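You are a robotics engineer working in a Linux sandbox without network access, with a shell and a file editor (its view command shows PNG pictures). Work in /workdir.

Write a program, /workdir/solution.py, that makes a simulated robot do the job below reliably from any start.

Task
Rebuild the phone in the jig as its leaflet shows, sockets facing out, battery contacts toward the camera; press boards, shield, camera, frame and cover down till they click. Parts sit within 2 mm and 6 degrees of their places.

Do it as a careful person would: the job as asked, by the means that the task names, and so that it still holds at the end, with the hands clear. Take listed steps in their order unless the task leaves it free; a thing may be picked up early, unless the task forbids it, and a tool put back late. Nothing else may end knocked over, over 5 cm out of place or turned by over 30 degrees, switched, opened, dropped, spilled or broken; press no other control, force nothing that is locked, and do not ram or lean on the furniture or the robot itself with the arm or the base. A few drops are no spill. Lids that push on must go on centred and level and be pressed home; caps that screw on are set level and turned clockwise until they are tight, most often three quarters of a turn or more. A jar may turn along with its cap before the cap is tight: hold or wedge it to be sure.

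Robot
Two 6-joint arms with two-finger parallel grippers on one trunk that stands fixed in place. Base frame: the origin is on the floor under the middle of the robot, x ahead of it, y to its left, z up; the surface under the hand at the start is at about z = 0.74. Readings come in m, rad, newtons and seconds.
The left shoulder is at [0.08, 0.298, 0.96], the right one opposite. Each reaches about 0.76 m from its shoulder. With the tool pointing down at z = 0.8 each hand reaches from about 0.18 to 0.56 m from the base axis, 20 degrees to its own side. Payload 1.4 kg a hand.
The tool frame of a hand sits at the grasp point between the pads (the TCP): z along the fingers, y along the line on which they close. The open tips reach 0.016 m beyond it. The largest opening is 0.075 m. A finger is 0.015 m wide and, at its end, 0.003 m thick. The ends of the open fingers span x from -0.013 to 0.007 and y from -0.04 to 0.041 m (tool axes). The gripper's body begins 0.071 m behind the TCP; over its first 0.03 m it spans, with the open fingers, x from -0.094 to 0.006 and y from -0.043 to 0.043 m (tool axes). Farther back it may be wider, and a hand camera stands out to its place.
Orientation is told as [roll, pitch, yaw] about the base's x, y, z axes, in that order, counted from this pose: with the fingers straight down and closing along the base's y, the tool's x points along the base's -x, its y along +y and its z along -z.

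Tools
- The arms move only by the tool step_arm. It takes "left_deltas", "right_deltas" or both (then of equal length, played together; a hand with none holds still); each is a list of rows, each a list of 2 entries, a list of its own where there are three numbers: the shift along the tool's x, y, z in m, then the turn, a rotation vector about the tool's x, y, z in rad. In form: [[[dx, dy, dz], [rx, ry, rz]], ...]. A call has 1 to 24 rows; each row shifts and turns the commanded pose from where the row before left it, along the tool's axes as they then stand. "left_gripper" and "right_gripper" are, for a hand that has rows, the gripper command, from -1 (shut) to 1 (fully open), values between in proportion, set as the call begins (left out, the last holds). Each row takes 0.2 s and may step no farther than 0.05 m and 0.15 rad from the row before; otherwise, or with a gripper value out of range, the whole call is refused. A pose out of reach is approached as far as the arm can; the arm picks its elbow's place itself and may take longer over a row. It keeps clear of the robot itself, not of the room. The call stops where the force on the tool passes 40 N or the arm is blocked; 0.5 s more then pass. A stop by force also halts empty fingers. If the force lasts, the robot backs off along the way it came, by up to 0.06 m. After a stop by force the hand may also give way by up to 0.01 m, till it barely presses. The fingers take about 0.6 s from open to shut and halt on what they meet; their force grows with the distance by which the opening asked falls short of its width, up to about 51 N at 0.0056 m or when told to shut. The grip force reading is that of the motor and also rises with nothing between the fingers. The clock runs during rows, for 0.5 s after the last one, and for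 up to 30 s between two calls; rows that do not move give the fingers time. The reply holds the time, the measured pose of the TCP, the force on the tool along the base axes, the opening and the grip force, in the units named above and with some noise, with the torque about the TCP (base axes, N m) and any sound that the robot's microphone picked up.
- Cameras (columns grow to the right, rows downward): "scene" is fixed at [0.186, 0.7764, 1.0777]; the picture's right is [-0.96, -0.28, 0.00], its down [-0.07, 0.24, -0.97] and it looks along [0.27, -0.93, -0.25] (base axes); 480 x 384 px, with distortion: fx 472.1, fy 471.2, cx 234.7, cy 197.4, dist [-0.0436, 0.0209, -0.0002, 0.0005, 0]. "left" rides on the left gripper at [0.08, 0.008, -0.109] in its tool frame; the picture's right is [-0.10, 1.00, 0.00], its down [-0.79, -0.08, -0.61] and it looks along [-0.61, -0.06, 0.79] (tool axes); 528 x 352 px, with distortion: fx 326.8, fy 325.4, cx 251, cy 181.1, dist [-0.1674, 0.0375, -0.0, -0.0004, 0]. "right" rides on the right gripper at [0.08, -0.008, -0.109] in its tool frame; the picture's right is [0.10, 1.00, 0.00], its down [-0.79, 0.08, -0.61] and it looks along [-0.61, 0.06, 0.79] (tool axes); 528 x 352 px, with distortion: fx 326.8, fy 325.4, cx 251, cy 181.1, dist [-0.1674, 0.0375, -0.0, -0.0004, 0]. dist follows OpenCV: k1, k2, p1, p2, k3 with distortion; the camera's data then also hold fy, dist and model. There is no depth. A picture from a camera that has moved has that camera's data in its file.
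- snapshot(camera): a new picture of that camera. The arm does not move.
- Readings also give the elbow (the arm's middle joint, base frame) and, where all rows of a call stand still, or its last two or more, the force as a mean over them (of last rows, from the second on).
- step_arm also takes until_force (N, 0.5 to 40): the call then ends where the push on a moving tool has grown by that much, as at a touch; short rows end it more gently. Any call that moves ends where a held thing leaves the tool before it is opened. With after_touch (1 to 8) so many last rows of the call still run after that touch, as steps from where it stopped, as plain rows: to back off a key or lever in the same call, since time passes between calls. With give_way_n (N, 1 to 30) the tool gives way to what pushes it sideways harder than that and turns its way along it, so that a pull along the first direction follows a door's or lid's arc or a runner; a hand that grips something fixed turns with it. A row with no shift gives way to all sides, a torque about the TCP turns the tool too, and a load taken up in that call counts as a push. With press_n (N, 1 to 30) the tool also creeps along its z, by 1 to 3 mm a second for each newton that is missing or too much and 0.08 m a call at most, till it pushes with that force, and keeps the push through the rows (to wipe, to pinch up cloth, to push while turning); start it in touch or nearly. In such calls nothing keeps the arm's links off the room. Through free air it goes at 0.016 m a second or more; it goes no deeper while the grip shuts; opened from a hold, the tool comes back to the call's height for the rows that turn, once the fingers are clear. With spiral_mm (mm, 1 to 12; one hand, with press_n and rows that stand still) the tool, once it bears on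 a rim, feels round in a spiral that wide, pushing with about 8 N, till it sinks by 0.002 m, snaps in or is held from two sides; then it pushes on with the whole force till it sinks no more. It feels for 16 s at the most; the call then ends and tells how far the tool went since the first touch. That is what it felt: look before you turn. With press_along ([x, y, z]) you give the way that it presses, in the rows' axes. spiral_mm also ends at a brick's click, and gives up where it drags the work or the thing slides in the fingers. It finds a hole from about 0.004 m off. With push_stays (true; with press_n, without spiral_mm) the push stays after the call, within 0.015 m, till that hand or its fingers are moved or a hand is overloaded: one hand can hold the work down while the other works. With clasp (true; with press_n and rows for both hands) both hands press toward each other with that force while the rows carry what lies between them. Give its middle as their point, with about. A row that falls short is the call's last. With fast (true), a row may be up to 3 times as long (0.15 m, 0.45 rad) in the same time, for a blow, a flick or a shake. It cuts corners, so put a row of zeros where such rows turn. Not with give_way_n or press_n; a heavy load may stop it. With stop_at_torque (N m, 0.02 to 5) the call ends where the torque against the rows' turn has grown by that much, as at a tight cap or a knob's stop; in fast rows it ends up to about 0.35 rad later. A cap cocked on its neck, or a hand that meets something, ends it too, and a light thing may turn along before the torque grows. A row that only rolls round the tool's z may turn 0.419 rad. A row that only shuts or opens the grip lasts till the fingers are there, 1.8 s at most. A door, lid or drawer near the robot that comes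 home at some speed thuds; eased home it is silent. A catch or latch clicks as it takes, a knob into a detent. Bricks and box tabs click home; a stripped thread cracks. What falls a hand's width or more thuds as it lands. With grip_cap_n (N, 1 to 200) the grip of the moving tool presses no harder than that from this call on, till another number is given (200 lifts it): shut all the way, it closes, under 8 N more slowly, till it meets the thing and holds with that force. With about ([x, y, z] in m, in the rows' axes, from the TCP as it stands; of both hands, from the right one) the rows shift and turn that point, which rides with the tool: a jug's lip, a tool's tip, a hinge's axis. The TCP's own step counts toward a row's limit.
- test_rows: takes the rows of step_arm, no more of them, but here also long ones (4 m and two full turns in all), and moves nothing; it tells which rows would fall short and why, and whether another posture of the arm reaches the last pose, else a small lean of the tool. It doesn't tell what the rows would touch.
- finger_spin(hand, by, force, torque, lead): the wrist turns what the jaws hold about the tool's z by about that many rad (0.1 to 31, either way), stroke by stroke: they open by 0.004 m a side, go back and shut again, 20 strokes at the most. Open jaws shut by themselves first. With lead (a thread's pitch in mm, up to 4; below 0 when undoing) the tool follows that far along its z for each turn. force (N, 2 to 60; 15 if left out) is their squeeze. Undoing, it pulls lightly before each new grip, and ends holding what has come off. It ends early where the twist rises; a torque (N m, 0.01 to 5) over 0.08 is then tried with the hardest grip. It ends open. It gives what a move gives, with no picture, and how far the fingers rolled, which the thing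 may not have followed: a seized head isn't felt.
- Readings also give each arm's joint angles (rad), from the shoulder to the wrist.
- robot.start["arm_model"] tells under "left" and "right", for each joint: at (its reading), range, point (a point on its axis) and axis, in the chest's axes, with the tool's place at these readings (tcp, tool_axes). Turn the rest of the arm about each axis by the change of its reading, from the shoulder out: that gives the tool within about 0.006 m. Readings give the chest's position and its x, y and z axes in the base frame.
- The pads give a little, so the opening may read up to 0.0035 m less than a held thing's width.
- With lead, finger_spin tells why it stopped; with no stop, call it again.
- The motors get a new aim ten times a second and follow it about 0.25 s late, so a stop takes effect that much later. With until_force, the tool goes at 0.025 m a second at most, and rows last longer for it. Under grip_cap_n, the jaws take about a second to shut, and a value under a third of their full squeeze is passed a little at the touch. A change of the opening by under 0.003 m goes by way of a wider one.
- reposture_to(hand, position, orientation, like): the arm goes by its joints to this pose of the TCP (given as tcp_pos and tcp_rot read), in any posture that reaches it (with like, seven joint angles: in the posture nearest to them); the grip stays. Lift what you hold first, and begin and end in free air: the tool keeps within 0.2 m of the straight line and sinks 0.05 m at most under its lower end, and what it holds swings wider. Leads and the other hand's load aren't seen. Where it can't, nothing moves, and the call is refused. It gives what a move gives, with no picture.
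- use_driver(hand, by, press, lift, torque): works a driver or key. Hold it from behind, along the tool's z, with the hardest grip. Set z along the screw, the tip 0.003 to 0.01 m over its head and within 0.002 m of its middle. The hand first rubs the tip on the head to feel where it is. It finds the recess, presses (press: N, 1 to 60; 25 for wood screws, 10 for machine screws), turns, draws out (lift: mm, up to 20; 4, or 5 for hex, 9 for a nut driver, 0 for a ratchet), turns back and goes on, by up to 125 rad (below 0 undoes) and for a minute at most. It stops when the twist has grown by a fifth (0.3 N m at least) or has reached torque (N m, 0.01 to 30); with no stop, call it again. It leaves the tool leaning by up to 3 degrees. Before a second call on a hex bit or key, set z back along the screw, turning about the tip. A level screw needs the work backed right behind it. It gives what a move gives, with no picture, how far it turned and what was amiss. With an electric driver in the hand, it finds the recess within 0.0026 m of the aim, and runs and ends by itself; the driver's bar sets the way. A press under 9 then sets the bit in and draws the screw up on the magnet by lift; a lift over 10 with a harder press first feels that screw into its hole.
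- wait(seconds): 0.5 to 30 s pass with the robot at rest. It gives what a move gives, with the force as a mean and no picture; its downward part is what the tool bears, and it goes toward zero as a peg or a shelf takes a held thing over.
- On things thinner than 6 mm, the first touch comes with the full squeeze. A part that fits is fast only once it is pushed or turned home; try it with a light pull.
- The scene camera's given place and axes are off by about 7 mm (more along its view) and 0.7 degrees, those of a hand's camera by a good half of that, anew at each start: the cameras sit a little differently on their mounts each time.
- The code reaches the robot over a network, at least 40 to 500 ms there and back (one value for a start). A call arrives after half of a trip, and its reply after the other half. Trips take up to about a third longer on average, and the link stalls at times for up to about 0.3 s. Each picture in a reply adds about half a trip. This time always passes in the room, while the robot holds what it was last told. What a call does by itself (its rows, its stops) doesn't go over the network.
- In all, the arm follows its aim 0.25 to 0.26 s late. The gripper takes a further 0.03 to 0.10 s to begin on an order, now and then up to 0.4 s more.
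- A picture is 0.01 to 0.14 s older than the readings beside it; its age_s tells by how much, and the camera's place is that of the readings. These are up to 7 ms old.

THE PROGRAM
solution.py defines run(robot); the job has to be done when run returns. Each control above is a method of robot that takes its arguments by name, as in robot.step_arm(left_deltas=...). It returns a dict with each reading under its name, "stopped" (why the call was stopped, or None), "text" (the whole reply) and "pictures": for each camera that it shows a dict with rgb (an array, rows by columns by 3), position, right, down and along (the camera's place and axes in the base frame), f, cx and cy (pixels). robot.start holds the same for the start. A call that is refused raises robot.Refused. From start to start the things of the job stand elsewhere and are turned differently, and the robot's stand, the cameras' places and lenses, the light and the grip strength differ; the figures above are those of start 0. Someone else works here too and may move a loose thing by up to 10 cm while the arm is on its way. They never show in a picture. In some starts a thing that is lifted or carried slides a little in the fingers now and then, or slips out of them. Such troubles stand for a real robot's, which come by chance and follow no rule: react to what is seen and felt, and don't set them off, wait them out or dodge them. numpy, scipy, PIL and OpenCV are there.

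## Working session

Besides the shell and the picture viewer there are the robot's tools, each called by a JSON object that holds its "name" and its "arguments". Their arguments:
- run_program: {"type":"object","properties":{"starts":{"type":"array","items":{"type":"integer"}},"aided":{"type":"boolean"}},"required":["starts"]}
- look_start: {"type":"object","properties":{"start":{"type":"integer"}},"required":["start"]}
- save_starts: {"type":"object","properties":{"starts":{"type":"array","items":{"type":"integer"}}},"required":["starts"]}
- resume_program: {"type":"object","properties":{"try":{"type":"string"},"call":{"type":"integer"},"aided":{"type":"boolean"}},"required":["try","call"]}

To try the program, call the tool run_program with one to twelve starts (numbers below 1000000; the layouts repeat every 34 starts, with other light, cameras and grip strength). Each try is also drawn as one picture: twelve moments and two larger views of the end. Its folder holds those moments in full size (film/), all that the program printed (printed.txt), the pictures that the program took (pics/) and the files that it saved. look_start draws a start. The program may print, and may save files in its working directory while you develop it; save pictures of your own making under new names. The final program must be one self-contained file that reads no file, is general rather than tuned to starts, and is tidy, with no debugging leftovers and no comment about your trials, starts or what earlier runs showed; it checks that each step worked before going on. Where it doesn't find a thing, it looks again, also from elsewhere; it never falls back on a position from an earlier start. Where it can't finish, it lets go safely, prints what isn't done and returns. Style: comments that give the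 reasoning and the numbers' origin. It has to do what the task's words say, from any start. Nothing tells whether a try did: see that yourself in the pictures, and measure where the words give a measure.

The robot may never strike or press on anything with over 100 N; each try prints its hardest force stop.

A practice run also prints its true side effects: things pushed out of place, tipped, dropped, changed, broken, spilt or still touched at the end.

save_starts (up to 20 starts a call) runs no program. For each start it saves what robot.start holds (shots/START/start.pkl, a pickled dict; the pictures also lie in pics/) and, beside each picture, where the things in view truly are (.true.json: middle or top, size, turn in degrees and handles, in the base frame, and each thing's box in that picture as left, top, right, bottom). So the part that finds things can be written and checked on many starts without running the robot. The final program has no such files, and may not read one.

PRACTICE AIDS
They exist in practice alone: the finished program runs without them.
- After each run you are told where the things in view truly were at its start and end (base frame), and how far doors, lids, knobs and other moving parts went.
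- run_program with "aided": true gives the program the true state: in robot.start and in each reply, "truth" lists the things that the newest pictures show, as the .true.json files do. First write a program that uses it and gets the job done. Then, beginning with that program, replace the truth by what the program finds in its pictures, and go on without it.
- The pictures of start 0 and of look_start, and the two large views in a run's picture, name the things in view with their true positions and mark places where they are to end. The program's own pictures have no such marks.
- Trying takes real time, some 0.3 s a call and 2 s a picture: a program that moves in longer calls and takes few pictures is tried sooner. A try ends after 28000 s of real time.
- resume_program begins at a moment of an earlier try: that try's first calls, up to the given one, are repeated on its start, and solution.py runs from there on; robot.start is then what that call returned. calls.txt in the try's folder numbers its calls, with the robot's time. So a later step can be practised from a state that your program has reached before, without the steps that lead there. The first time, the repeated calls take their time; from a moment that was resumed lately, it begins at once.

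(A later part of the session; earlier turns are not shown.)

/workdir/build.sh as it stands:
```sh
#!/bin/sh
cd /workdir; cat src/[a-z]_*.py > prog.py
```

```bash
cd /workdir; ./build.sh; wc -l src/*.py prog.py; cat solution.py; cat mk.sh; ls runs | tail -5
```

```text
    83 src/a_geometry.py
   210 src/b_shapes.py
   311 src/c_vision.py
   275 src/d_arm.py
   282 src/e_bench.py
   480 src/f_job.py
  1641 prog.py
  3282 total
import sys; sys.path.insert(0,'/workdir')
from exp11 import run
#!/bin/sh
cd /workdir; ./build.sh; python3 -c "import devh" && printf "import sys; sys.path.insert(0,'/workdir')\nimport devh\ndef run(robot): devh.main(robot,$1)\n" > solution.py; date
032_start34
033_start34
034_start35
035_start34
036_start34
```

```bash
cd /workdir; cat src/a_geometry.py src/b_shapes.py
```

```text
import copy
import itertools
import re

import cv2
import numpy as np
from scipy.linalg import block_diag
from scipy.ndimage import gaussian_filter1d
from scipy.spatial import ConvexHull
from scipy.spatial.transform import Rotation


# ---------------------------------------------------------------------------------------------
# Poses are 4 x 4 matrices in mm. A twist is a small shift (mm) followed by a turn (rad), and a
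# spread is the covariance of such a twist.

DEGREES = np.repeat([1, 180 / np.pi], 3)        # shows a twist in mm and degrees


def turn(vector):
    return cv2.Rodrigues(np.array(vector, float))[0]


def pose(position=(0, 0, 0), axes=None, yaw=0.0):
    matrix = np.eye(4)
    matrix[:3, :3] = turn([0, 0, np.radians(yaw)]) if axes is None else axes
    matrix[:3, 3] = position
    return matrix


def inverse(matrix):
    return np.linalg.inv(matrix)


def apply(matrix, points):
    return np.asarray(points, float) @ matrix[:3, :3].T + matrix[:3, 3]


def from_twist(twist):
    return pose(twist[:3], turn(twist[3:]))


def to_twist(matrix):
    return np.r_[matrix[:3, 3], Rotation.from_matrix(matrix[:3, :3]).as_rotvec()]


def twist_between(start, end):
    """The shift and the turn from one pose to another, both along the room's axes."""
    return to_twist(pose(end[:3, 3] - start[:3, 3], end[:3, :3] @ start[:3, :3].T))


def moved(start, twist):
    return pose(start[:3, 3] + twist[:3], turn(twist[3:]) @ start[:3, :3])


def raised(start, height):
    return pose([0, 0, height]) @ start


def adjoint(matrix):
    """Carries a twist from the axes of a pose into those that the pose is given in."""
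    axes = matrix[:3, :3]
    return np.block([[axes, np.cross(matrix[:3, 3], axes, axisb=0, axisc=0)], [np.zeros((3, 3)), axes]])


def spread(shift, degrees):
    """A spread from standard deviations along and about the three axes."""
    return np.diag(np.r_[np.broadcast_to(shift, 3), np.radians(np.broadcast_to(degrees, 3))] ** 2)


def root(covariance):
    values, vectors = np.linalg.eigh(covariance)
    return vectors * np.sqrt(np.maximum(values, 0))


def yaw_of(matrix):
    return np.degrees(np.arctan2(matrix[1, 0], matrix[0, 0]))


def lean_of(matrix):
    return np.degrees(np.arccos(np.clip(matrix[2, 2], -1, 1)))


# ---------------------------------------------------------------------------------------------
# Shapes. Each thing is a few convex solids. Its origin is the middle of its underside, and its
# y runs toward the camera end of the phone. Sizes (mm) and colours (RGB) are measured from
# pictures of the hand cameras, to about 0.2 mm. A fourth colour entry of 1 marks a shiny face.

class Solid:
    """A convex body: the planes that bound it, its edges and its colours."""

    def __init__(self, low, high, top, side=None):
        low, high = np.asarray(low, float), np.asarray(high, float)
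        self.corners, self.level = np.vstack([low, high]), high[0, 2]
        planes = ConvexHull(self.corners).equations
        self.planes = planes[np.unique(planes.round(4), axis=0, return_index=True)[1]]
        self.edges = np.concatenate([np.stack([high, np.roll(high, -1, 0)], 1),
                                     np.stack([low, np.roll(low, -1, 0)], 1),
                                     np.stack([low, high], 1)])
        self.top = np.r_[top, 0][:4].astype(float)
        self.side = self.top * [0.7, 0.7, 0.7, 1] if side is None else np.r_[side, 0][:4].astype(float)
        if high[0, 2] - low[0, 2] < 0.1:
            self.edges = self.edges[:len(high)]

    def placed(self, at):
        twin = copy.copy(self)
        twin.corners, twin.edges, twin.planes = apply(at, self.corners), apply(at, self.edges), self.planes @ inverse(at)
        twin.level = self.level + at[2, 3]
        return twin


def span(half_x, half_y, x=0.0, y=0.0):
    return x - half_x, x + half_x, y - half_y, y + half_y


def outline(limits, radius, steps):
    """The corners of a rectangle (left, right, near, far), themselves rounded in so many steps."""
    left, right, near, far = limits
    radius = min(radius, (right - left) / 2 - 0.01, (far - near) / 2 - 0.01)
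    centres = [(right - radius, far - radius), (left + radius, far - radius),
               (left + radius, near + radius), (right - radius, near + radius)]
    angles = np.linspace(0, np.pi / 2, steps + 1)
    return np.array([(x + radius * np.cos(angle), y + radius * np.sin(angle))
                     for quarter, (x, y) in enumerate(centres) for angle in angles + quarter * np.pi / 2])


def prism(corners, low, high, top, side=None):
    ones = np.ones((len(corners), 1))
    return Solid(np.hstack([corners, low * ones]), np.hstack([corners, max(high, low + 0.02) * ones]), top, side)


def block(limits, low, high, top, side=None, radius=0.0):
    return prism(outline(limits, radius, 0 if radius == 0 else 2 if radius < 2 else 4), low, high, top, side)


def disc(radius, low, high, top, side=None, x=0.0, y=0.0):
    return block(span(radius, radius, x, y), low, high, top, side, radius)


def patch(limits, height, colour, radius=0.0):
    """Print on a face."""
    return block(limits, height, height, colour, colour, radius)


def wall(limits, radius, width, low, high, top, side):
    """A wall of that width just inside a rounded rectangle."""
    steps = 3 * (radius > 0)
    outer = outline(limits, radius, steps)
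    inner = outline(np.add(limits, [width, -width, width, -width]), max(0, radius - width), steps)
    return [prism(np.array([outer[i - 1], outer[i], inner[i], inner[i - 1]]), low, high, top, side)
            for i in range(len(outer))]


MAT_COLOUR = (108, 138, 115)
SILVER, SILVER_SIDE = (130, 132, 122, 1), (105, 106, 96, 1)
CHIP, DARK = (42, 43, 42), (22, 22, 21)
PINK, PINK_SIDE = (165, 110, 118), (85, 56, 58)
BOTH = (-1, 1)


def jig_shape():
    blue, steel, steel_side = (50, 72, 105), (120, 125, 125, 1), (80, 92, 95)
    solids = [block(span(41.8, 79.7), -24, -16.9, blue, (32, 50, 70), 5.6), block(span(22, 48.5), -16.9, 0, blue, blue)]
    solids += [disc(3, -15.3, -15.3, (130, 132, 130), x=36 * i, y=74 * j) for i in BOTH for j in BOTH]
    for j in BOTH:
        solids += [block(span(31.9, 6.8, y=55.2 * j), -16.9, 0.3, (95, 98, 98), steel_side),
                   block(span(31.9, 1.55, y=60.45 * j), 0.3, 1.1, steel, steel_side)]
        solids += [block(span(1.55, 5.3, 30.35 * i, 53.6 * j), 0.3, 1.1, steel, steel_side) for i in BOTH]
    return solids


def chassis_shape():
    gold, bed, rib, rib_side = (165, 125, 65), (85, 85, 72, 1), (44, 44, 42), (27, 27, 26)
    pockets = [(span(5.85, 8.35, -17.3, 46.5), 0), (span(7.35, 7.35, 0, 45.95), 0), (span(6.85, 6.85, 17.05, 46.45), 6.85),
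               (span(13.45, 7.6, -10.5, -48), 0), (span(9.85, 7.5, 14.1, -48), 0)]
    return [block(span(27.6, 57.5), 0, 3.1, (38, 38, 37), (33, 33, 31), 6.7),
            *wall(span(27.6, 57.5), 6.7, 1.5, 3.1, 4.4, rib, rib_side),
            *(piece for limits, radius in pockets for piece in wall(limits, radius, 0.9, 3.1, 4.6, rib, rib_side)),
            block((-24.45, 24.45, 11, 36), 3.1, 4, bed, DARK), block((18.45, 24.45, -18, 11), 3.1, 4, bed, DARK),
            patch(span(20, 23, -4.45, -15.5), 3.12, (135, 137, 135)),
            patch((-20, 11.1, -27.6, -2.5), 3.16, (160, 162, 160), 1.5),
            patch(span(1.9, 1, -17.55, 46.4), 3.2, gold), patch(span(2.45, 1, 0, 45.95), 3.2, gold),
            patch(span(4.85, 1, -10.5, -48), 3.2, gold), patch(span(3.45, 1, 14.1, -48), 3.2, gold)]


def white_board_shape():
    posts = [(2.7, 4.5, -56, -14), (3.2, 3.4, 40, -14), (5.6, 4, 22, -60), (6.1, 4.6, 34, 56),
             (3.7, 3.9, -8, -14), (8.2, 3.9, -42, -60), (17, 8.3, -46, 54), (1.8, 5.8, -24.6, 28.8)]
    return [block(span(84.5, 84.5), 0, 5.6, (165, 165, 162), (95, 98, 92), 5.6),
            *(block(span(*post), 5.6, 12 if post[2] == 34 else 14, PINK, PINK_SIDE) for post in posts)]


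def grey_board_shape():
    return [block(span(84.8, 99.9), 0, 5.3, (105, 108, 112, 1), (70, 72, 75, 1), 5.7),
            block(span(15.1, 12, 0, -76), 5.3, 14, PINK, PINK_SIDE)]


def logic_shape():
    teal, teal_side, fence = (38, 88, 86), (25, 48, 44), (150, 150, 143, 1)
    return [block((-24.55, 24.55, 1.9, 27.1), 0, 1, teal, teal_side), block((18.4, 24.55, -27.1, 1.9), 0, 1, teal, teal_side),
            block(span(7.9, 6.95, 13, 14.6), 1, 3.6, SILVER, SILVER_SIDE),
            block(span(8.6, 6.5, -11, 14.6), 1, 2.6, fence, fence), patch(span(7.6, 5.5, -11, 14.6), 2.6, (38, 44, 46))]


def shield_shape():
    return [block(span(10.15, 8.15), 0, 2.7, (155, 157, 145, 1), SILVER_SIDE),
            *(patch(span(0.4, 0.4, 3.5 * i, -4.4), 2.7, CHIP) for i in range(-2, 3))]


def buzzer_shape():
    return [disc(5.3, 0, 4.5, (150, 115, 55, 1), (110, 90, 42, 1)), disc(3.65, 4.5, 4.5, CHIP, CHIP)]


def earphone_shape():
    return [block(span(4.4, 6.9), 0, 4.8, (42, 76, 125), (33, 50, 80)), patch(span(3.3, 1.6, -0.3, -3.4), 4.8, (125, 105, 60, 1))]


def camera_shape():
    return [block(span(5.9, 5.9), 0, 5.25, SILVER, SILVER_SIDE), disc(4.35, 5.25, 7.2, (45, 45, 48), (28, 28, 28)),
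            disc(2.2, 7.2, 7.2, (40, 62, 90))]


def speaker_shape():
    return [block(span(8.4, 6.05), 0, 4.6, (50, 52, 50), (34, 36, 34)),
            patch(span(7.35, 5.1), 4.62, (165, 167, 165), 2.6), patch(span(5.55, 3.35), 4.66, (55, 57, 58), 1.9)]


def port_shape():
    return [block(span(12, 6.15), 0, 1.2, (42, 110, 52), (30, 66, 33)),
            block(span(4.2, 3.05, 0.5, -2.9), 1.2, 4.35, SILVER, SILVER_SIDE),
            block(span(4.4, 2.65, 0.5, 3.4), 1.2, 4, CHIP, DARK), block(span(2, 1.8, -8.9), 1.2, 1.8, (115, 95, 48))]


def frame_shape():
    white, white_side = (185, 190, 186), (150, 158, 148)
    left, right, near, far = -25.5, 15.9, -39.1, 8.1        # the battery's window
    deck = outline(span(28.2, 58.3), 7.3, 3)
    pieces = [np.vstack([deck[deck[:, 1] > 0], [(-28.2, far), (28.2, far)]]),
              np.vstack([deck[deck[:, 1] < 0], [(28.2, near), (-28.2, near)]]),
              outline((-28.2, left, near, far), 0, 0), outline((right, 28.2, near, far), 0, 0)]
    screws = [(-21.9, 50), (-21.9, 14.3), (21.2, 30.1), (21.2, 14.2), (20.1, -42.3), (-0.5, -53.2)]
    return [*wall(span(29.55, 59.7), 8.8, 1.6, 0, 4.4, white, white_side),
            *wall(span(28.2, 58.3), 7.3, 1.2, 4.4, 7, white, white_side),
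            *(prism(piece, 7, 7.45, white, white_side) for piece in pieces),
            patch(span(6.55, 6, -0.3, 46.4), 7.45, (70, 55, 58, 1)),
            *(patch(span(0.95, 0.95, x, y), 7.45, (70, 72, 70)) for x, y in screws),
            *(patch(span(5.3, 0.3, 13.65, -48 + 2.2 * i), 7.45, (65, 60, 60)) for i in (-1, 0, 1))]


def battery_shape():
    yellow = (135, 140, 40)
    return [block(span(19.7, 22.8), 0, 5.9, (42, 42, 38), (30, 33, 30), 0.85),
            patch((-18.6, 18.7, -22.2, -17.3), 5.9, yellow), patch((-11.5, 11.6, -2.1, 6.1), 5.9, yellow),
            patch((-17.1, -5.9, 19, 22.6), 5.9, (140, 112, 60))]       # the contacts, at the end of +y


def cover_shape():
    return [block(span(29.4, 59.55), 0, 4.3, (150, 45, 45), (95, 34, 32), 9),
            patch(span(5.35, 5.35, 0.1, 46.5), 4.3, (40, 36, 36, 1), 4), disc(1.8, 4.3, 4.3, (190, 185, 165), x=11.15, y=46.7),
            *(patch(span(5.4, 0.3, 13.85, -48.2 + 2.2 * i), 4.3, (50, 22, 22)) for i in (-1, 0, 1))]


def fingers_shape(gap):
    """Both fingers along the tool's axes; their side toward the camera is flat, at x = 6.5."""
    grey = (52, 54, 53)
    # For each cross section: z, x of the back, how far the inner face recedes, thickness.
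    sections = [(16, -5.8, 0, 2.8), (-10.6, -28, 0.6, 6.9), (-45, -61.8, 3.5, 18.4), (-80, -90, 3.5, 23)]
    solids = []
    for side in BOTH:
        rings = [[(back, side * (gap / 2 + inner), z), (6.5, side * (gap / 2 + inner), z),
                  (6.5, side * (gap / 2 + inner + thick), z), (back, side * (gap / 2 + inner + 1), z)]
                 for z, back, inner, thick in sections]
        tip, shank, base = (Solid(upper, lower, grey, grey) for lower, upper in zip(rings, rings[1:]))
        shank.edges, base.edges = shank.edges[8:], base.edges[:0]       # the base only hides things
        solids += [tip, shank, base]
    return solids


class Thing:
    """A shape, its pose and the spread of that. The pose of what a hand carries is in its camera's axes."""

    def __init__(self, name, solids):
        self.name = name
        self.pose, self.spread, self.carried = None, np.zeros((6, 6)), False
        self.reshape(solids)

    def reshape(self, solids):
        self.solids = solids
        self.edges = np.concatenate([solid.edges for solid in solids])
        self.corners = np.concatenate([solid.corners for solid in solids])
        self.height = self.corners[:, 2].max()
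```

```bash
cd /workdir; cat src/c_vision.py
```

```text
# ---------------------------------------------------------------------------------------------
# Seeing. The readings are off by more than the parts may be, so every pose that matters comes
# from laying the shapes' edges over those of a picture.

class Picture:
    """A picture, addressed in the pixels of an ideal pinhole camera centred on its axis."""

    def __init__(self, data):
        self.rgb = np.asarray(data["rgb"], np.float32)
        self.f = data["f"]
        self.scale = np.array([data["f"], data.get("fy", data["f"])])
        self.centre = np.array([data["cx"], data["cy"]])
        self.dist = data.get("dist", np.zeros(5))
        axes = np.array([data["right"], data["down"], data["along"]]).T
        self.pose = pose(1000 * np.array(data["position"]), Rotation.from_matrix(axes).as_matrix())

    def halved(self):
        small = copy.copy(self)
        small.rgb, small.f, small.scale, small.centre = cv2.pyrDown(self.rgb), self.f / 2, self.scale / 2, self.centre / 2
        return small

    def project(self, points):
        return self.f * points[..., :2] / np.maximum(points[..., 2:], 1.0)

    def pixels(self, uv):
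        k1, k2, p1, p2, k3 = self.dist
        x, y = uv[..., 0] / self.f, uv[..., 1] / self.f
        r2 = np.minimum(x * x + y * y, 2.0)         # the lens's polynomial folds back far outside the picture
        radial = 1 + r2 * (k1 + r2 * (k2 + r2 * k3))
        bent = np.stack([x * radial + 2 * p1 * x * y + p2 * (r2 + 2 * x * x),
                         y * radial + 2 * p2 * x * y + p1 * (r2 + 2 * y * y)], -1)
        return bent * self.scale + self.centre

    def inside(self, uv, margin=2):
        xy = self.pixels(uv)
        return ((xy >= margin) & (xy <= np.array(self.rgb.shape[1::-1]) - 1 - margin)).all(-1)

    def sample(self, uv):
        xy = self.pixels(uv).astype(np.float32)
        return cv2.remap(self.rgb, xy, None, cv2.INTER_CUBIC, borderMode=cv2.BORDER_REPLICATE)


def cast(rays, placed):
    """Depth, colour and owner of what each ray (x / z, y / z) meets first, of (thing, pose in the camera)."""
    shape = rays.shape[:-1]
    u, v = np.ascontiguousarray(rays.reshape(-1, 2).T)
    rays = np.array([u, v, np.ones(len(u))])
    depth, owner = np.full(len(u), 1e6), np.full(len(u), -1)
    colour = np.tile(np.r_[MAT_COLOUR, 0.0], (len(u), 1))
    for index, (thing, at) in enumerate(placed):
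        for solid in thing.solids:
            corners = apply(at, solid.corners)
            box = corners[:, :2] / np.maximum(corners[:, 2:], 1.0)
            low, high = box.min(0), box.max(0)
            near = np.flatnonzero((u >= low[0]) & (u <= high[0]) & (v >= low[1]) & (v <= high[1]))
            normals = solid.planes[:, :3] @ at[:3, :3].T
            outside = solid.planes[:, 3] - normals @ at[:3, 3]
            front = outside > 0
            if not len(near) or not front.any():
                continue
            # In terms of 1 / depth, a ray enters at the least value of the faces turned to the camera.
            nearness = (normals / -outside[:, None]) @ rays[:, near]
            face, enter = nearness[front].argmin(0), nearness[front].min(0)
            hit = (enter > nearness[~front].max(0)) & (enter * depth[near] > 1)
            depth[near[hit]], owner[near[hit]] = 1 / enter[hit], index
            upward = solid.planes[front, 2][face[hit]] > 0.7
            colour[near[hit]] = np.where(upward[:, None], solid.top, solid.side)
    return depth.reshape(shape), colour.reshape(shape + (4,)), owner.reshape(shape)


class Edges:
    """Points on the visible edges of the first few placed things, and where the picture has each."""

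    SPACING = 3.5       # px between the points of an edge
    STEP = 0.5          # px between the samples of a profile across it
    HALF = 6            # samples to either side that make up a profile; the lens blurs by about 1 px

    def __init__(self, picture, placed, count, reach):
        rows = np.vstack([self.strew(picture, *placed[index], index) for index in range(count)])
        rows = rows[picture.inside(picture.project(rows[:, :3]), 4)]
        uv, normal = picture.project(rows[:, :3]), rows[:, [4, 3]] * [1, -1]
        depth, colour, _ = cast(self.across(uv, normal, np.array([-0.05, 0.05])) / picture.f, placed)
        seen = (depth.min(1) > rows[:, 2] - 0.3) & (np.abs(colour[:, 0] - colour[:, 1]).max(1) > 12)
        self.points, self.uv, self.normal = rows[seen, :3], uv[seen], normal[seen]
        self.weight, self.owner = rows[seen, 5], rows[seen, 6].astype(int)
        self.place = self.worth = np.zeros((0, 3))
        if seen.any():
            self.find(picture, placed, reach, colour[seen, :, 3].max(1) > 0)

    def strew(self, picture, thing, at, index):
        """Rows of: point in the camera, direction in the picture, weight, index."""
        ends = apply(at, thing.edges)
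        ends = ends[ends[:, :, 2].min(1) > 10]
        line = np.diff(picture.project(ends), axis=1)[:, 0]
        length = np.linalg.norm(line, axis=1)
        count = np.where(length < 0.8, 0, np.maximum(1, np.round(length / self.SPACING))).astype(int)
        which = np.repeat(np.arange(len(ends)), count)
        share = (np.arange(len(which)) - np.repeat(np.cumsum(count) - count, count) + 0.5) / count[which]
        start, end = ends[which, 0], ends[which, 1]
        along = share * start[:, 2] / (share * start[:, 2] + (1 - share) * end[:, 2])
        return np.c_[start + along[:, None] * (end - start), line[which] / length[which, None],
                     np.minimum(1, length[which] / count[which] / self.SPACING), np.full(len(which), index)]

    @staticmethod
    def across(uv, normal, offsets):
        return uv[:, None] + offsets[:, None] * normal[:, None]

    def find(self, picture, placed, reach, shiny):
        """Sets the three best places of each point along its normal (px), and their worth (0 to 1)."""
        step, half, extra = self.STEP, self.HALF, round(reach / self.STEP)
        offsets = np.arange(-half, half + 1) * step
        window = np.exp(-0.5 * (offsets / 2.0) ** 2)

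        # The change of colour to be expected across the edge, neighbouring edges included.
        near = self.across(self.uv, self.normal, (np.arange(-half - 1, half + 1) + 0.5) * step)
        expected = np.diff(cast(near / picture.f, placed)[1][..., :3], axis=1)
        expected = gaussian_filter1d(expected, 0.9 / step, axis=1, mode="constant")
        size = np.sqrt((expected ** 2).sum(2) @ window)[:, None] + 1e-3

        # The change found in the picture, averaged along the edge against the grain.
        far = self.across(self.uv, self.normal, (np.arange(-half - extra - 1, half + extra + 1) + 0.5) * step)
        along = (self.normal[:, ::-1] * [-1, 1])[:, None]
        found = sum(picture.sample(far + side * along) for side in (-1.2, 0, 1.2)) / 3
        found = gaussian_filter1d(np.diff(found, axis=1), 0.5 / step, axis=1)
        found = np.lib.stride_tricks.sliding_window_view(found, len(window), axis=1)
        response = np.einsum("nsck,nkc->ns", found, window[:, None] * expected) / size
        energy = np.sqrt(np.einsum("nsck,nsck,k->ns", found, found, window))
        gain = response / size

        # A shiny face may mirror anything, so a plain step of any colour counts as its edge too.
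        bump = np.exp(-0.5 * (offsets / 0.9) ** 2)
        plain = np.linalg.norm(found[shiny] @ (bump * window / np.sqrt(window @ bump ** 2)), axis=2)
        odd = plain.max(1) > 1.4 * response[shiny].max(1)
        odd_rows = np.flatnonzero(shiny)[odd]
        response[odd_rows], gain[shiny] = plain[odd], 1
        self.weight[odd_rows] *= 0.5

        # A peak is worth more the more alike the profiles are, in form and, within what light does, in size.
        before, middle, after = response[:, :-2], response[:, 1:-1], response[:, 2:]
        likeness, gain = middle / (energy[:, 1:-1] + 1), gain[:, 1:-1]
        worth = (np.clip((likeness - 0.45) / 0.35, 0, 1) * np.clip((gain - 0.15) / 0.35, 0, 1)
                 * np.clip(4 / np.maximum(gain, 1e-3) - 0.5, 0.3, 1) * np.clip(middle / 10, 0, 1))
        worth *= (middle > before) & (middle >= after)
        place = step * (np.arange(1 - extra, extra) + 0.5 * (after - before) / np.maximum(2 * middle - after - before, 1e-6))
        best = np.argsort(-worth, axis=1)[:, :3]
        self.worth = np.take_along_axis(worth, best, 1) * self.weight[:, None]
        self.place = np.where(self.worth > 0, np.take_along_axis(place, best, 1), 0)

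    def slopes(self, picture, frame):
        """How far each point moves along its normal (px) for a twist of that frame."""
        depth = self.points[:, 2:]
        pull = picture.f * np.c_[self.normal / depth, -(self.normal * self.points[:, :2]).sum(1, keepdims=True) / depth ** 2]
        pull = pull @ frame[:3, :3]
        return np.c_[pull, np.cross(apply(inverse(frame), self.points), pull)]


def agreement(place, worth, shift, scale):
    """For points shifted so: the weight and the place of the peak that suits each best."""
    weights = worth / (1 + ((place - shift[:, None]) / scale) ** 2) ** 2
    best = weights.argmax(1), np.arange(len(place))
    return weights[best[::-1]], place[best[::-1]]


def refine(slopes, place, worth, centre, start, scales):
    """A robust fit of unknowns that are expected at centre, give or take 1. Gives them, their score, their precision."""
    unknowns = start
    for scale in scales:
        weights, places = agreement(place, worth, slopes @ unknowns, scale)
        weighted = slopes.T * (weights / scale ** 2)
        precision = weighted @ slopes + np.eye(len(start))
        unknowns = np.linalg.solve(precision, weighted @ places + centre)
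    score = agreement(place, worth, slopes @ unknowns, 1.5 * scales[-1])[0].sum() - 0.5 * np.sum((unknowns - centre) ** 2)
    return unknowns, score, precision


def explore(slopes, place, worth, centre):
    """The same where wrong edges may lie nearer than the right ones: refines the best of many random guesses."""
    guesses = centre + np.random.default_rng(0).standard_normal((1200, len(centre))) * np.linspace(0.3, 1.5, 1200)[:, None]
    some = slice(None, None, 1 + len(place) // 250)
    misses = place[some] - (guesses @ slopes[some].T)[..., None]
    scores = (worth[some] / (1 + misses ** 2 / 6) ** 2).max(2).sum(1) - 0.5 * ((guesses - centre) ** 2).sum(1)
    starts = [np.zeros(len(centre)), *guesses[np.argsort(-scores)[:10]]]
    return max((refine(slopes, place, worth, centre, start, (3, 2.2, 1.6, 1.2, 1, 0.8)) for start in starts), key=lambda fit: fit[1])[0]


class View:
    """The poses of a camera and of the traced things that explain a picture best. Other things only hide these."""

    def __init__(self, picture, camera, pivot, camera_spread, traced, others=(), guess=None):
        self.picture, self.traced, self.others = picture, list(traced), list(others)
        self.first_camera, self.pivot = camera, pose(pivot)
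        self.first_poses = [thing.pose for thing in traced]
        # Six unknowns for the camera (about the pivot) and for each thing, in units of their spreads.
        self.roots = [root(camera_spread)] + [root(thing.spread) for thing in traced]
        self.unknowns = np.zeros((len(self.roots), 6)) if guess is None else guess
        self.update()
        for level, reach in ((picture.halved(), 11), (picture, 7), (picture, 3), (picture, 2.5)):
            self.fit(level, reach)

    def update(self):
        twists = [from_twist(factor @ unknowns) for factor, unknowns in zip(self.roots, self.unknowns)]
        self.camera = self.pivot @ twists[0] @ inverse(self.pivot) @ self.first_camera
        self.poses = [first @ twist for first, twist in zip(self.first_poses, twists[1:])]
        room = inverse(self.camera)
        poses = self.poses + [thing.pose for thing in self.others]
        self.placed = [(thing, at if thing.carried else room @ at) for thing, at in zip(self.traced + self.others, poses)]

    def fit(self, picture, reach):
        edges = Edges(picture, self.placed, len(self.traced), reach)
        standing = ~np.array([thing.carried for thing in self.traced])[edges.owner]
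        blocks = [-edges.slopes(picture, inverse(self.camera) @ self.pivot) * standing[:, None]]
        blocks += [edges.slopes(picture, at) * (edges.owner == index)[:, None]
                   for index, (_, at) in enumerate(self.placed[:len(self.traced)])]
        blocks = [block_slopes @ factor for block_slopes, factor in zip(blocks, self.roots)]

        # Whatever may be more than 1 px off is first sought by itself, the camera before the things.
        steps, shift = np.zeros_like(self.unknowns), np.zeros(len(edges.place))
        for index, slopes in enumerate(blocks if reach > 3 else []):
            rows = slopes.any(1)
            if rows.any() and np.sqrt((slopes[rows] ** 2).sum(1).mean()) > 1:
                steps[index] = explore(slopes[rows], edges.place[rows] - shift[rows, None], edges.worth[rows], -self.unknowns[index])
                shift += slopes @ steps[index]
        slopes = np.hstack(blocks)
        steps, _, precision = refine(slopes, edges.place, edges.worth, -self.unknowns.ravel(), steps.ravel(),
                                              (1.5, 1.2, 1, 0.8, 0.7, 0.7))
        self.unknowns = self.unknowns + steps.reshape(-1, 6)
        factors = block_diag(*self.roots)
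        self.covariance = factors @ np.linalg.solve(precision, factors.T)
        self.found = np.bincount(edges.owner, agreement(edges.place, edges.worth, slopes @ steps, 1.0)[0], len(self.traced))
        self.sought = np.bincount(edges.owner, edges.weight, len(self.traced))
        # A third of the edges finds a peak by chance, so a fit gains nothing by bringing more of them into view.
        self.merit = self.found.sum() - 0.3 * self.sought.sum() - 0.5 * np.sum(self.unknowns ** 2)
        self.update()

    def support(self, *things):
        """The share of those things' edges that the picture bears out."""
        which = [self.traced.index(thing) for thing in things]
        return self.found[which].sum() / (self.sought[which].sum() + 1)

    def spread_of(self, thing=None):
        first = 0 if thing is None else 6 * self.traced.index(thing) + 6
        return self.covariance[first:first + 6, first:first + 6]

    def pose_of(self, thing):
        return self.poses[self.traced.index(thing)]


def best_view(picture, camera, pivot, camera_spread, traced, others=(), good=0.6, restarts=6):
    """Edges are sought within 22 px only, so where the first fit is poor it is begun anew elsewhere."""
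    best = View(picture, camera, pivot, camera_spread, traced, others)
    random = np.random.default_rng(0)
    for _ in range(restarts):
        if best.support(*traced) > good:
            break
        guess = 1.3 * random.standard_normal(best.unknowns.shape)
        best = max(best, View(picture, camera, pivot, camera_spread, traced, others, guess), key=lambda view: view.merit)
    return best


class Plan:
    """A picture redrawn as if from above, for a level plane; in it a thing of unknown place and turn can be sought."""

    def __init__(self, picture, camera, hiding, limits, height, cell):
        self.camera, self.height, self.cell = camera, height, cell
        self.corner = np.array([limits[0], limits[2]], float)
        x, y = np.meshgrid(np.arange(limits[0], limits[1], cell), np.arange(limits[2], limits[3], cell))
        points = apply(inverse(camera), np.stack([x, y, np.full(x.shape, height)], -1))
        uv = picture.project(points)
        self.seen = picture.inside(uv) & (points[..., 2] > 30) & (cast(uv / picture.f, hiding)[2] < 0)
        self.seen = cv2.erode(self.seen.astype(np.uint8), np.ones((3, 3))) > 0
        self.rgb = cv2.GaussianBlur(picture.sample(uv), (0, 0), 0.7)
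        self.rgb[~self.seen] = np.median(self.rgb[self.seen], axis=0) if self.seen.any() else 0

    def paint(self, solids, at, slant, radius, ground):
        """The solids as this plan would show them round its middle cell, painted from the lowest up."""
        size = 2 * radius + 1
        canvas = np.tile(np.float32(ground), (2 * size, 2 * size, 1))
        for solid in sorted(solids, key=lambda solid: solid.level):
            corners = apply(at, solid.corners)
            flat = (corners[:, :2] + (corners[:, 2:] - self.height) * slant) / self.cell + radius + 0.25
            flat = np.round(16 * flat).astype(np.int32)
            cv2.fillConvexPoly(canvas, cv2.convexHull(flat), solid.side[:3].tolist(), shift=3)
            cv2.fillConvexPoly(canvas, flat[len(flat) // 2:], solid.top[:3].tolist(), shift=3)
        return cv2.GaussianBlur(cv2.resize(canvas, (size, size), interpolation=cv2.INTER_AREA), (0, 0), 0.7)

    def matches(self, solids, foot, yaws, tile, ground=MAT_COLOUR, count=4):
        """The likeliest poses of solids that stand at that height."""
        reach = max(np.linalg.norm(solid.corners[:, :2], axis=1).max() for solid in solids)
        radius, side = int(reach / self.cell) + 3, int(tile / self.cell)
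        padded = cv2.copyMakeBorder(self.rgb, *[radius] * 4, cv2.BORDER_REPLICATE)
        found = []
        # A thing is seen at a slant that changes across the plan, so it is painted anew for each tile.
        for row, column in itertools.product(range(0, self.seen.shape[0], side), range(0, self.seen.shape[1], side)):
            seen = self.seen[row:row + side, column:column + side]
            if seen.mean() < 0.05:
                continue
            area = padded[row:row + len(seen) + 2 * radius, column:column + seen.shape[1] + 2 * radius]
            middle = self.corner + self.cell * (np.array([column, row]) + side / 2)
            slant = (middle - self.camera[:2, 3]) / (self.camera[2, 3] - self.height)
            for yaw in yaws:
                template = self.paint(solids, pose([0, 0, foot], yaw=yaw), slant, radius, ground)
                _, score, _, cell = cv2.minMaxLoc(cv2.matchTemplate(area, template, cv2.TM_CCOEFF_NORMED))
                found.append((score, pose([*(self.corner + self.cell * (np.array(cell) + [column, row])), foot], yaw=yaw)))
        kept = []
        for _, at in sorted(found, key=lambda pair: -pair[0]):
            if len(kept) < count and all(np.linalg.norm(to_twist(inverse(other) @ at) * [1, 1, 1, 0, 0, reach]) > 0.4 * reach
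                                         for other in kept):
                kept.append(at)
        return kept
```

```bash
cd /workdir; cat src/d_arm.py
```

```text
# ---------------------------------------------------------------------------------------------
# Moving. "Tool" is the TCP as it is read, "hand" is where the fingers truly are.

TABLE = 740.0
CRUISE = 825.0          # height of the TCP between places: 45 mm under the tips is left above the finished phone
DOWN = np.diag([-1.0, 1.0, -1.0])
# Between the tips' corners on the camera's side, the lowest ones when tilted. They touch 1.4 mm beyond their visible end.
TIP = np.array([6.5, 0.0, 17.4])


class Trouble(Exception):
    """A step did not work; it may work from a new look."""


def tool_axes(heading, tilt):
    """Fingers that close level and lean from straight down toward that heading (degrees)."""
    return turn([0, 0, np.radians(heading)]) @ turn([0, -np.radians(tilt), 0]) @ DOWN


def line(start, end, step=40.0):
    """Poses from start to end, within the 50 mm and 0.15 rad that a row may take."""
    twist = twist_between(start, end)
    count = int(max(1, np.ceil(np.linalg.norm(twist[:3]) / step), np.ceil(np.linalg.norm(twist[3:]) / 0.13)))
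    return [moved(start, twist * (i + 1) / count) for i in range(count)]


class Linkage:
    """An arm's joints, as robot.start tells them."""

    def __init__(self, start, side):
        model = start["arm_model"][side]
        chest = pose(1000 * np.array(start["chest position"]), np.array(start["chest axes"]).T)
        self.used = [i for i, (low, high) in enumerate(model["range"]) if high > low]
        self.rest, self.range = np.array(model["at"])[self.used], np.array(model["range"])[self.used]
        self.points = apply(chest, 1000 * np.array(model["point"])[self.used])
        axes = np.array(model["axis"])[self.used] @ chest[:3, :3].T
        self.axes = axes / np.linalg.norm(axes, axis=1, keepdims=True)
        self.tool = chest @ pose(1000 * np.array(model["tcp"]), Rotation.from_matrix(np.array(model["tool_axes"]).T).as_matrix())

    def forward(self, joints):
        """The tool's pose, and its twist for each joint's turn."""
        chain, points, axes = np.eye(4), [], []
        for point, axis, angle in zip(self.points, self.axes, joints - self.rest):
            points.append(apply(chain, point))
            axes.append(chain[:3, :3] @ axis)
            rotation = turn(axis * angle)
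            chain = chain @ pose(point - rotation @ point, rotation)
        tool = chain @ self.tool
        return tool, np.vstack([np.cross(axes, tool[:3, 3] - np.array(points)).T, np.transpose(axes)])

    def solve(self, tool, joints=None):
        """The joints that come nearest to that pose, and by how much they miss it (mm, with 200 mm to a rad)."""
        joints, weights = self.rest if joints is None else joints, np.repeat([1, 200], 3)
        for _ in range(25):
            reached, jacobian = self.forward(joints)
            miss, jacobian = weights * twist_between(reached, tool), weights[:, None] * jacobian
            if np.linalg.norm(miss) < 0.05:
                break
            step = np.linalg.solve(jacobian.T @ jacobian + 10 * np.eye(6), jacobian.T @ miss)
            joints = np.clip(joints + step / max(1, np.abs(step).max() / 0.4), *self.range.T)
        return joints, np.linalg.norm(miss)

    def reaches(self, tool):
        """With room for the command to lead the tool. With its elbow bent by under 0.7 rad the arm does not keep still."""
        joints, miss = self.solve(tool)
        return miss < 0.3 and joints[2] > 0.6 and (np.abs(joints[:, None] - self.range) > 0.06).all()


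class ReadingError:
    """The twist about the TCP that takes the camera from where it is read to where it is.

    It is a Gaussian process over the pictures so far. Its parts: offsets of the joints (the stated
    2 to 6 degrees), the camera's mount, a sag that changes smoothly with posture, a drift from
    picture to picture, the links' bending while the hand pushes (0.4 mm a newton), and the error in
    the first fix of the site that is looked at.
    """

    JOINTS, MOUNT, SITE = 0.028, spread(4, 0.4), spread((12, 12, 0.3), (0.05, 0.05, 2))
    SAG, NEAR_SAG, DRIFT, BENDING = spread(2.5, 0.4), spread(0.5, 0.1), spread(0.4, 0.06), spread(0.8, 0.2)

    def __init__(self, linkage, mount):
        self.linkage, self.mount = linkage, mount
        self.samples, self.errors, self.noises = [], [], []
        self.inverse_kernel, self.kernel = np.zeros((0, 0)), np.zeros((0, 0))

    def sample(self, joints, site, age, pushing):
        tool, jacobian = self.linkage.forward(joints)
        pivot = pose(-tool[:3, 3])
        return dict(joints=joints, time=len(self.samples) - 1 + age, fix=site.fix, pushing=pushing,
                    arm=np.hstack([self.JOINTS * jacobian, adjoint(pivot @ tool @ self.mount) @ np.sqrt(self.MOUNT)]),
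                    site=adjoint(pivot @ site.base.pose) @ np.sqrt(self.SITE))

    def covariance(self, a, b):
        apart = np.sum((a["joints"] - b["joints"]) ** 2)
        return (a["arm"] @ b["arm"].T + (a["fix"] is b["fix"]) * a["site"] @ b["site"].T
                + self.SAG * np.exp(-apart / (2 * 0.7 ** 2)) + self.NEAR_SAG * np.exp(-apart / (2 * 0.15 ** 2))
                + self.DRIFT * 0.5 ** abs(a["time"] - b["time"])
                + self.BENDING * a["pushing"] * b["pushing"] * 0.8 ** abs(a["time"] - b["time"]))

    def with_samples(self, sample):
        return np.hstack([np.zeros((6, 0))] + [self.covariance(sample, other) for other in self.samples])

    def learn(self, joints, site, error, noise, pushing=False):
        sample = self.sample(joints, site, 1, pushing)
        cross = self.with_samples(sample)
        self.kernel = np.block([[self.kernel, cross.T], [cross, self.covariance(sample, sample) + noise]])
        self.inverse_kernel = np.linalg.inv(self.kernel)
        self.samples.append(sample)
        self.errors.extend(error)

    def predict(self, joints, site, age=0, pushing=False):
        """The error and its spread; age counts the pictures since the last one."""
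        sample = self.sample(joints, site, age, pushing)
        cross = self.with_samples(sample)
        gain = cross @ self.inverse_kernel
        return gain @ np.array(self.errors), self.covariance(sample, sample) - gain @ cross.T


class Arm:
    STIFFNESS = 1000 * np.array([80, 80, 80, 12, 10, 10])       # N mm a rad, from the force read at known leads
    PLAY = 0.0055       # rad by which the first joint's motor turns before the arm follows; no weight takes that up

    def __init__(self, robot, side, sounds):
        self.robot, self.side, self.sounds = robot, side, sounds
        self.linkage = Linkage(robot.start, side)
        self.slack, self.swing = 0.0, self.linkage.rest[0]
        self.read(robot.start)
        self.command, self.held = self.tool, None
        self.sag, self.load = None, np.zeros(3)         # while in touch: the command's lead before, and the push since
        picture = Picture(robot.start["pictures"][side])
        self.mount = inverse(self.tool) @ picture.pose
        self.error = ReadingError(self.linkage, self.mount)

        # The fingers' place before the camera is found from their own edges, as that of a carried thing.
        self.fingers = Thing("fingers", fingers_shape(self.gap))
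        self.fingers.pose, self.fingers.carried = inverse(self.mount) @ pose([0, 0, -2]), True
        self.fingers.spread = spread((4, 3, 5), 0.4)
        view = best_view(picture, picture.pose, self.tool[:3, 3], spread(0, 0), [self.fingers], good=0.7)
        self.fingers.pose, self.fingers.spread = view.pose_of(self.fingers), view.spread_of(self.fingers)

    def read(self, reply):
        side = self.side
        axes = Rotation.from_euler("xyz", reply[side + "_tcp_rot"]).as_matrix() @ DOWN
        tool = pose(1000 * np.array(reply[side + "_tcp_pos"]), axes)
        # The joints' own readings are rounded to 0.5 mm at the tips; the tool's is finer.
        self.joints = self.linkage.solve(tool, np.array(reply[side + "_joint angles"])[self.linkage.used])[0]
        self.slack = np.clip(self.slack + self.swing - self.joints[0], -self.PLAY / 2, self.PLAY / 2)
        self.swing = self.joints[0]
        self.tool = moved(tool, self.slack * self.linkage.forward(self.joints)[1][:, 0])
        self.gap, self.force = 1000 * reply[side + "_finger_gap"], np.array(reply[side + "_force"])
        self.listen(reply)

    def listen(self, reply):
        for heard in re.findall("heard: (.*)", reply.get("text", "")):
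            self.sounds.extend(re.findall("[a-z]+", heard))

    def picture(self):
        # Shut on nothing, the pads give way by about 1 mm each while the gap reads 0.
        self.fingers.reshape(fingers_shape(self.gap if self.gap > 0.2 else -2))
        reply = self.robot.snapshot(camera=self.side)
        self.listen(reply)
        return Picture(reply["pictures"][self.side])

    @property
    def pushing(self):
        return self.sag is not None

    def camera(self, site, age=0):
        """Where the camera truly is, and the spread of that about the TCP."""
        error, error_spread = self.error.predict(self.joints, site, age, self.pushing)
        return moved(self.tool, error) @ self.mount, error_spread

    def hand(self, site):
        return self.camera(site)[0] @ self.fingers.pose

    def tool_for(self, hand, site):
        """The reading at which the hand will truly have that pose."""
        true_tool = tool = hand @ inverse(self.mount @ self.fingers.pose)
        joints = None
        for _ in range(2):
            joints = self.linkage.solve(tool, joints)[0]
            tool = moved(true_tool, -self.error.predict(joints, site)[0])
        return tool

    def command_turned(self, change):
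        joints = self.linkage.solve(self.command, self.joints)[0]
        return self.linkage.forward(joints + change)[0] @ inverse(self.linkage.forward(joints)[0]) @ self.command

    def move(self, poses, gap=None):
        """Commands those poses in turn. After a stop the command is the reading."""
        options = {} if gap is None else {self.side + "_gripper": float(np.clip(gap / 37.5 - 1, -1, 1))}
        for first in range(0, len(poses), 24):
            rows, before = [], self.command
            for target in poses[first:first + 24]:
                twist, self.command = to_twist(inverse(self.command) @ target), target
                rows.append([(twist[:3] / 1000).tolist(), twist[3:].tolist()])
            try:
                reply = self.robot.step_arm(**{self.side + "_deltas": rows}, **options)
            except self.robot.Refused as refusal:
                self.command = before
                raise Trouble(refusal) from None
            self.read(reply)
            if reply["stopped"]:
                self.command, self.sag, self.load = self.tool, None, np.zeros(3)
                raise Trouble(reply["stopped"])

    def grip(self, gap):
        self.move([self.command] * 2, gap)

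    def travel(self, tool, gap=None):
        """Straight up to the cruising height, then by the joints to a place at or above it."""
        start = raised(self.command, max(0, CRUISE - self.command[2, 3]))
        tool = raised(tool, max(0, CRUISE - tool[2, 3]))
        first, last = self.linkage.solve(start, self.joints)[0], self.linkage.solve(tool)[0]
        poses = line(self.command, start, 15)
        count = int(np.ceil(np.abs(last - first).max() / 0.085))
        for share in np.linspace(0, 1, count + 1)[1:]:
            between = self.linkage.forward(first + share * (last - first))[0]
            poses += line(poses[-1], raised(between, max(0, CRUISE - between[2, 3])), 45)
        self.move(poses, gap)

    def shift(self, tool, step=8):
        """Moves the command by what the reading lacks of that pose, so that the sag stays allowed for."""
        self.move(line(self.command, moved(self.command, twist_between(self.tool, tool)), step))

    def step(self, miss, frame, window):
        """Adds most of a missing twist (mm and degrees, in that frame) to the command.

        The joints stick and then jump by 1 to 3 mm at the tips, so they are turned as little as will
        do. The window tells how much each entry of the twist matters.
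        """
        slopes = adjoint(inverse(frame) @ pose(self.tool[:3, 3])) @ self.linkage.forward(self.joints)[1]
        slopes *= (DEGREES / window)[:, None]
        change = np.linalg.solve(slopes.T @ slopes + np.diag(0.03 * (slopes ** 2).sum(0)), slopes.T @ (miss / window))
        self.move(line(self.command, self.command_turned(0.8 * change), 5))

    def creep(self, tool, frame, window):
        """Steps toward a reading till it is missed by less than the window, or till something is heard."""
        heard = len(self.sounds)
        for _ in range(10):
            miss = DEGREES * to_twist(inverse(frame) @ tool @ inverse(self.tool) @ frame)
            if (np.abs(miss) < window).all() or len(self.sounds) > heard:
                return
            self.step(miss, frame, np.array(window))

    def expect_touch(self):
        if not self.pushing:
            self.sag = twist_between(self.tool, self.command)

    def bear(self, force):
        """Has the fingertips push with that much more force (N) than before the first call.

        Merely lowering the command would bend the soft wrist and let the tips slide off. So each
        joint's command leads by its share of the torque, divided by its stiffness.
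        """
        self.expect_touch()
        tool, jacobian = self.linkage.forward(self.joints)
        change, self.load = force - self.load, np.array(force, float)
        torque = jacobian.T @ np.r_[change, np.cross(tool[:3, :3] @ TIP, change)]
        target = self.command_turned(torque / self.STIFFNESS)
        self.move(line(self.command, target, 6) + [target])

    def relax(self, gap=None):
        """Ends a push: the command leads the reading as it did in free air."""
        target = moved(self.tool, self.sag) if self.pushing else self.command
        self.sag, self.load = None, np.zeros(3)
        self.move(line(self.command, target, 15) + [target], gap)

    def lift(self, height):
        """Rises from among the parts. The shoulder has the most friction; it goes first, or the tips would swing out."""
        if self.pushing:
            self.relax()
        first = self.command_turned([0, -0.03, 0, 0, 0, 0])
        self.move([first] + line(first, raised(self.command, height + 10), 10))
```

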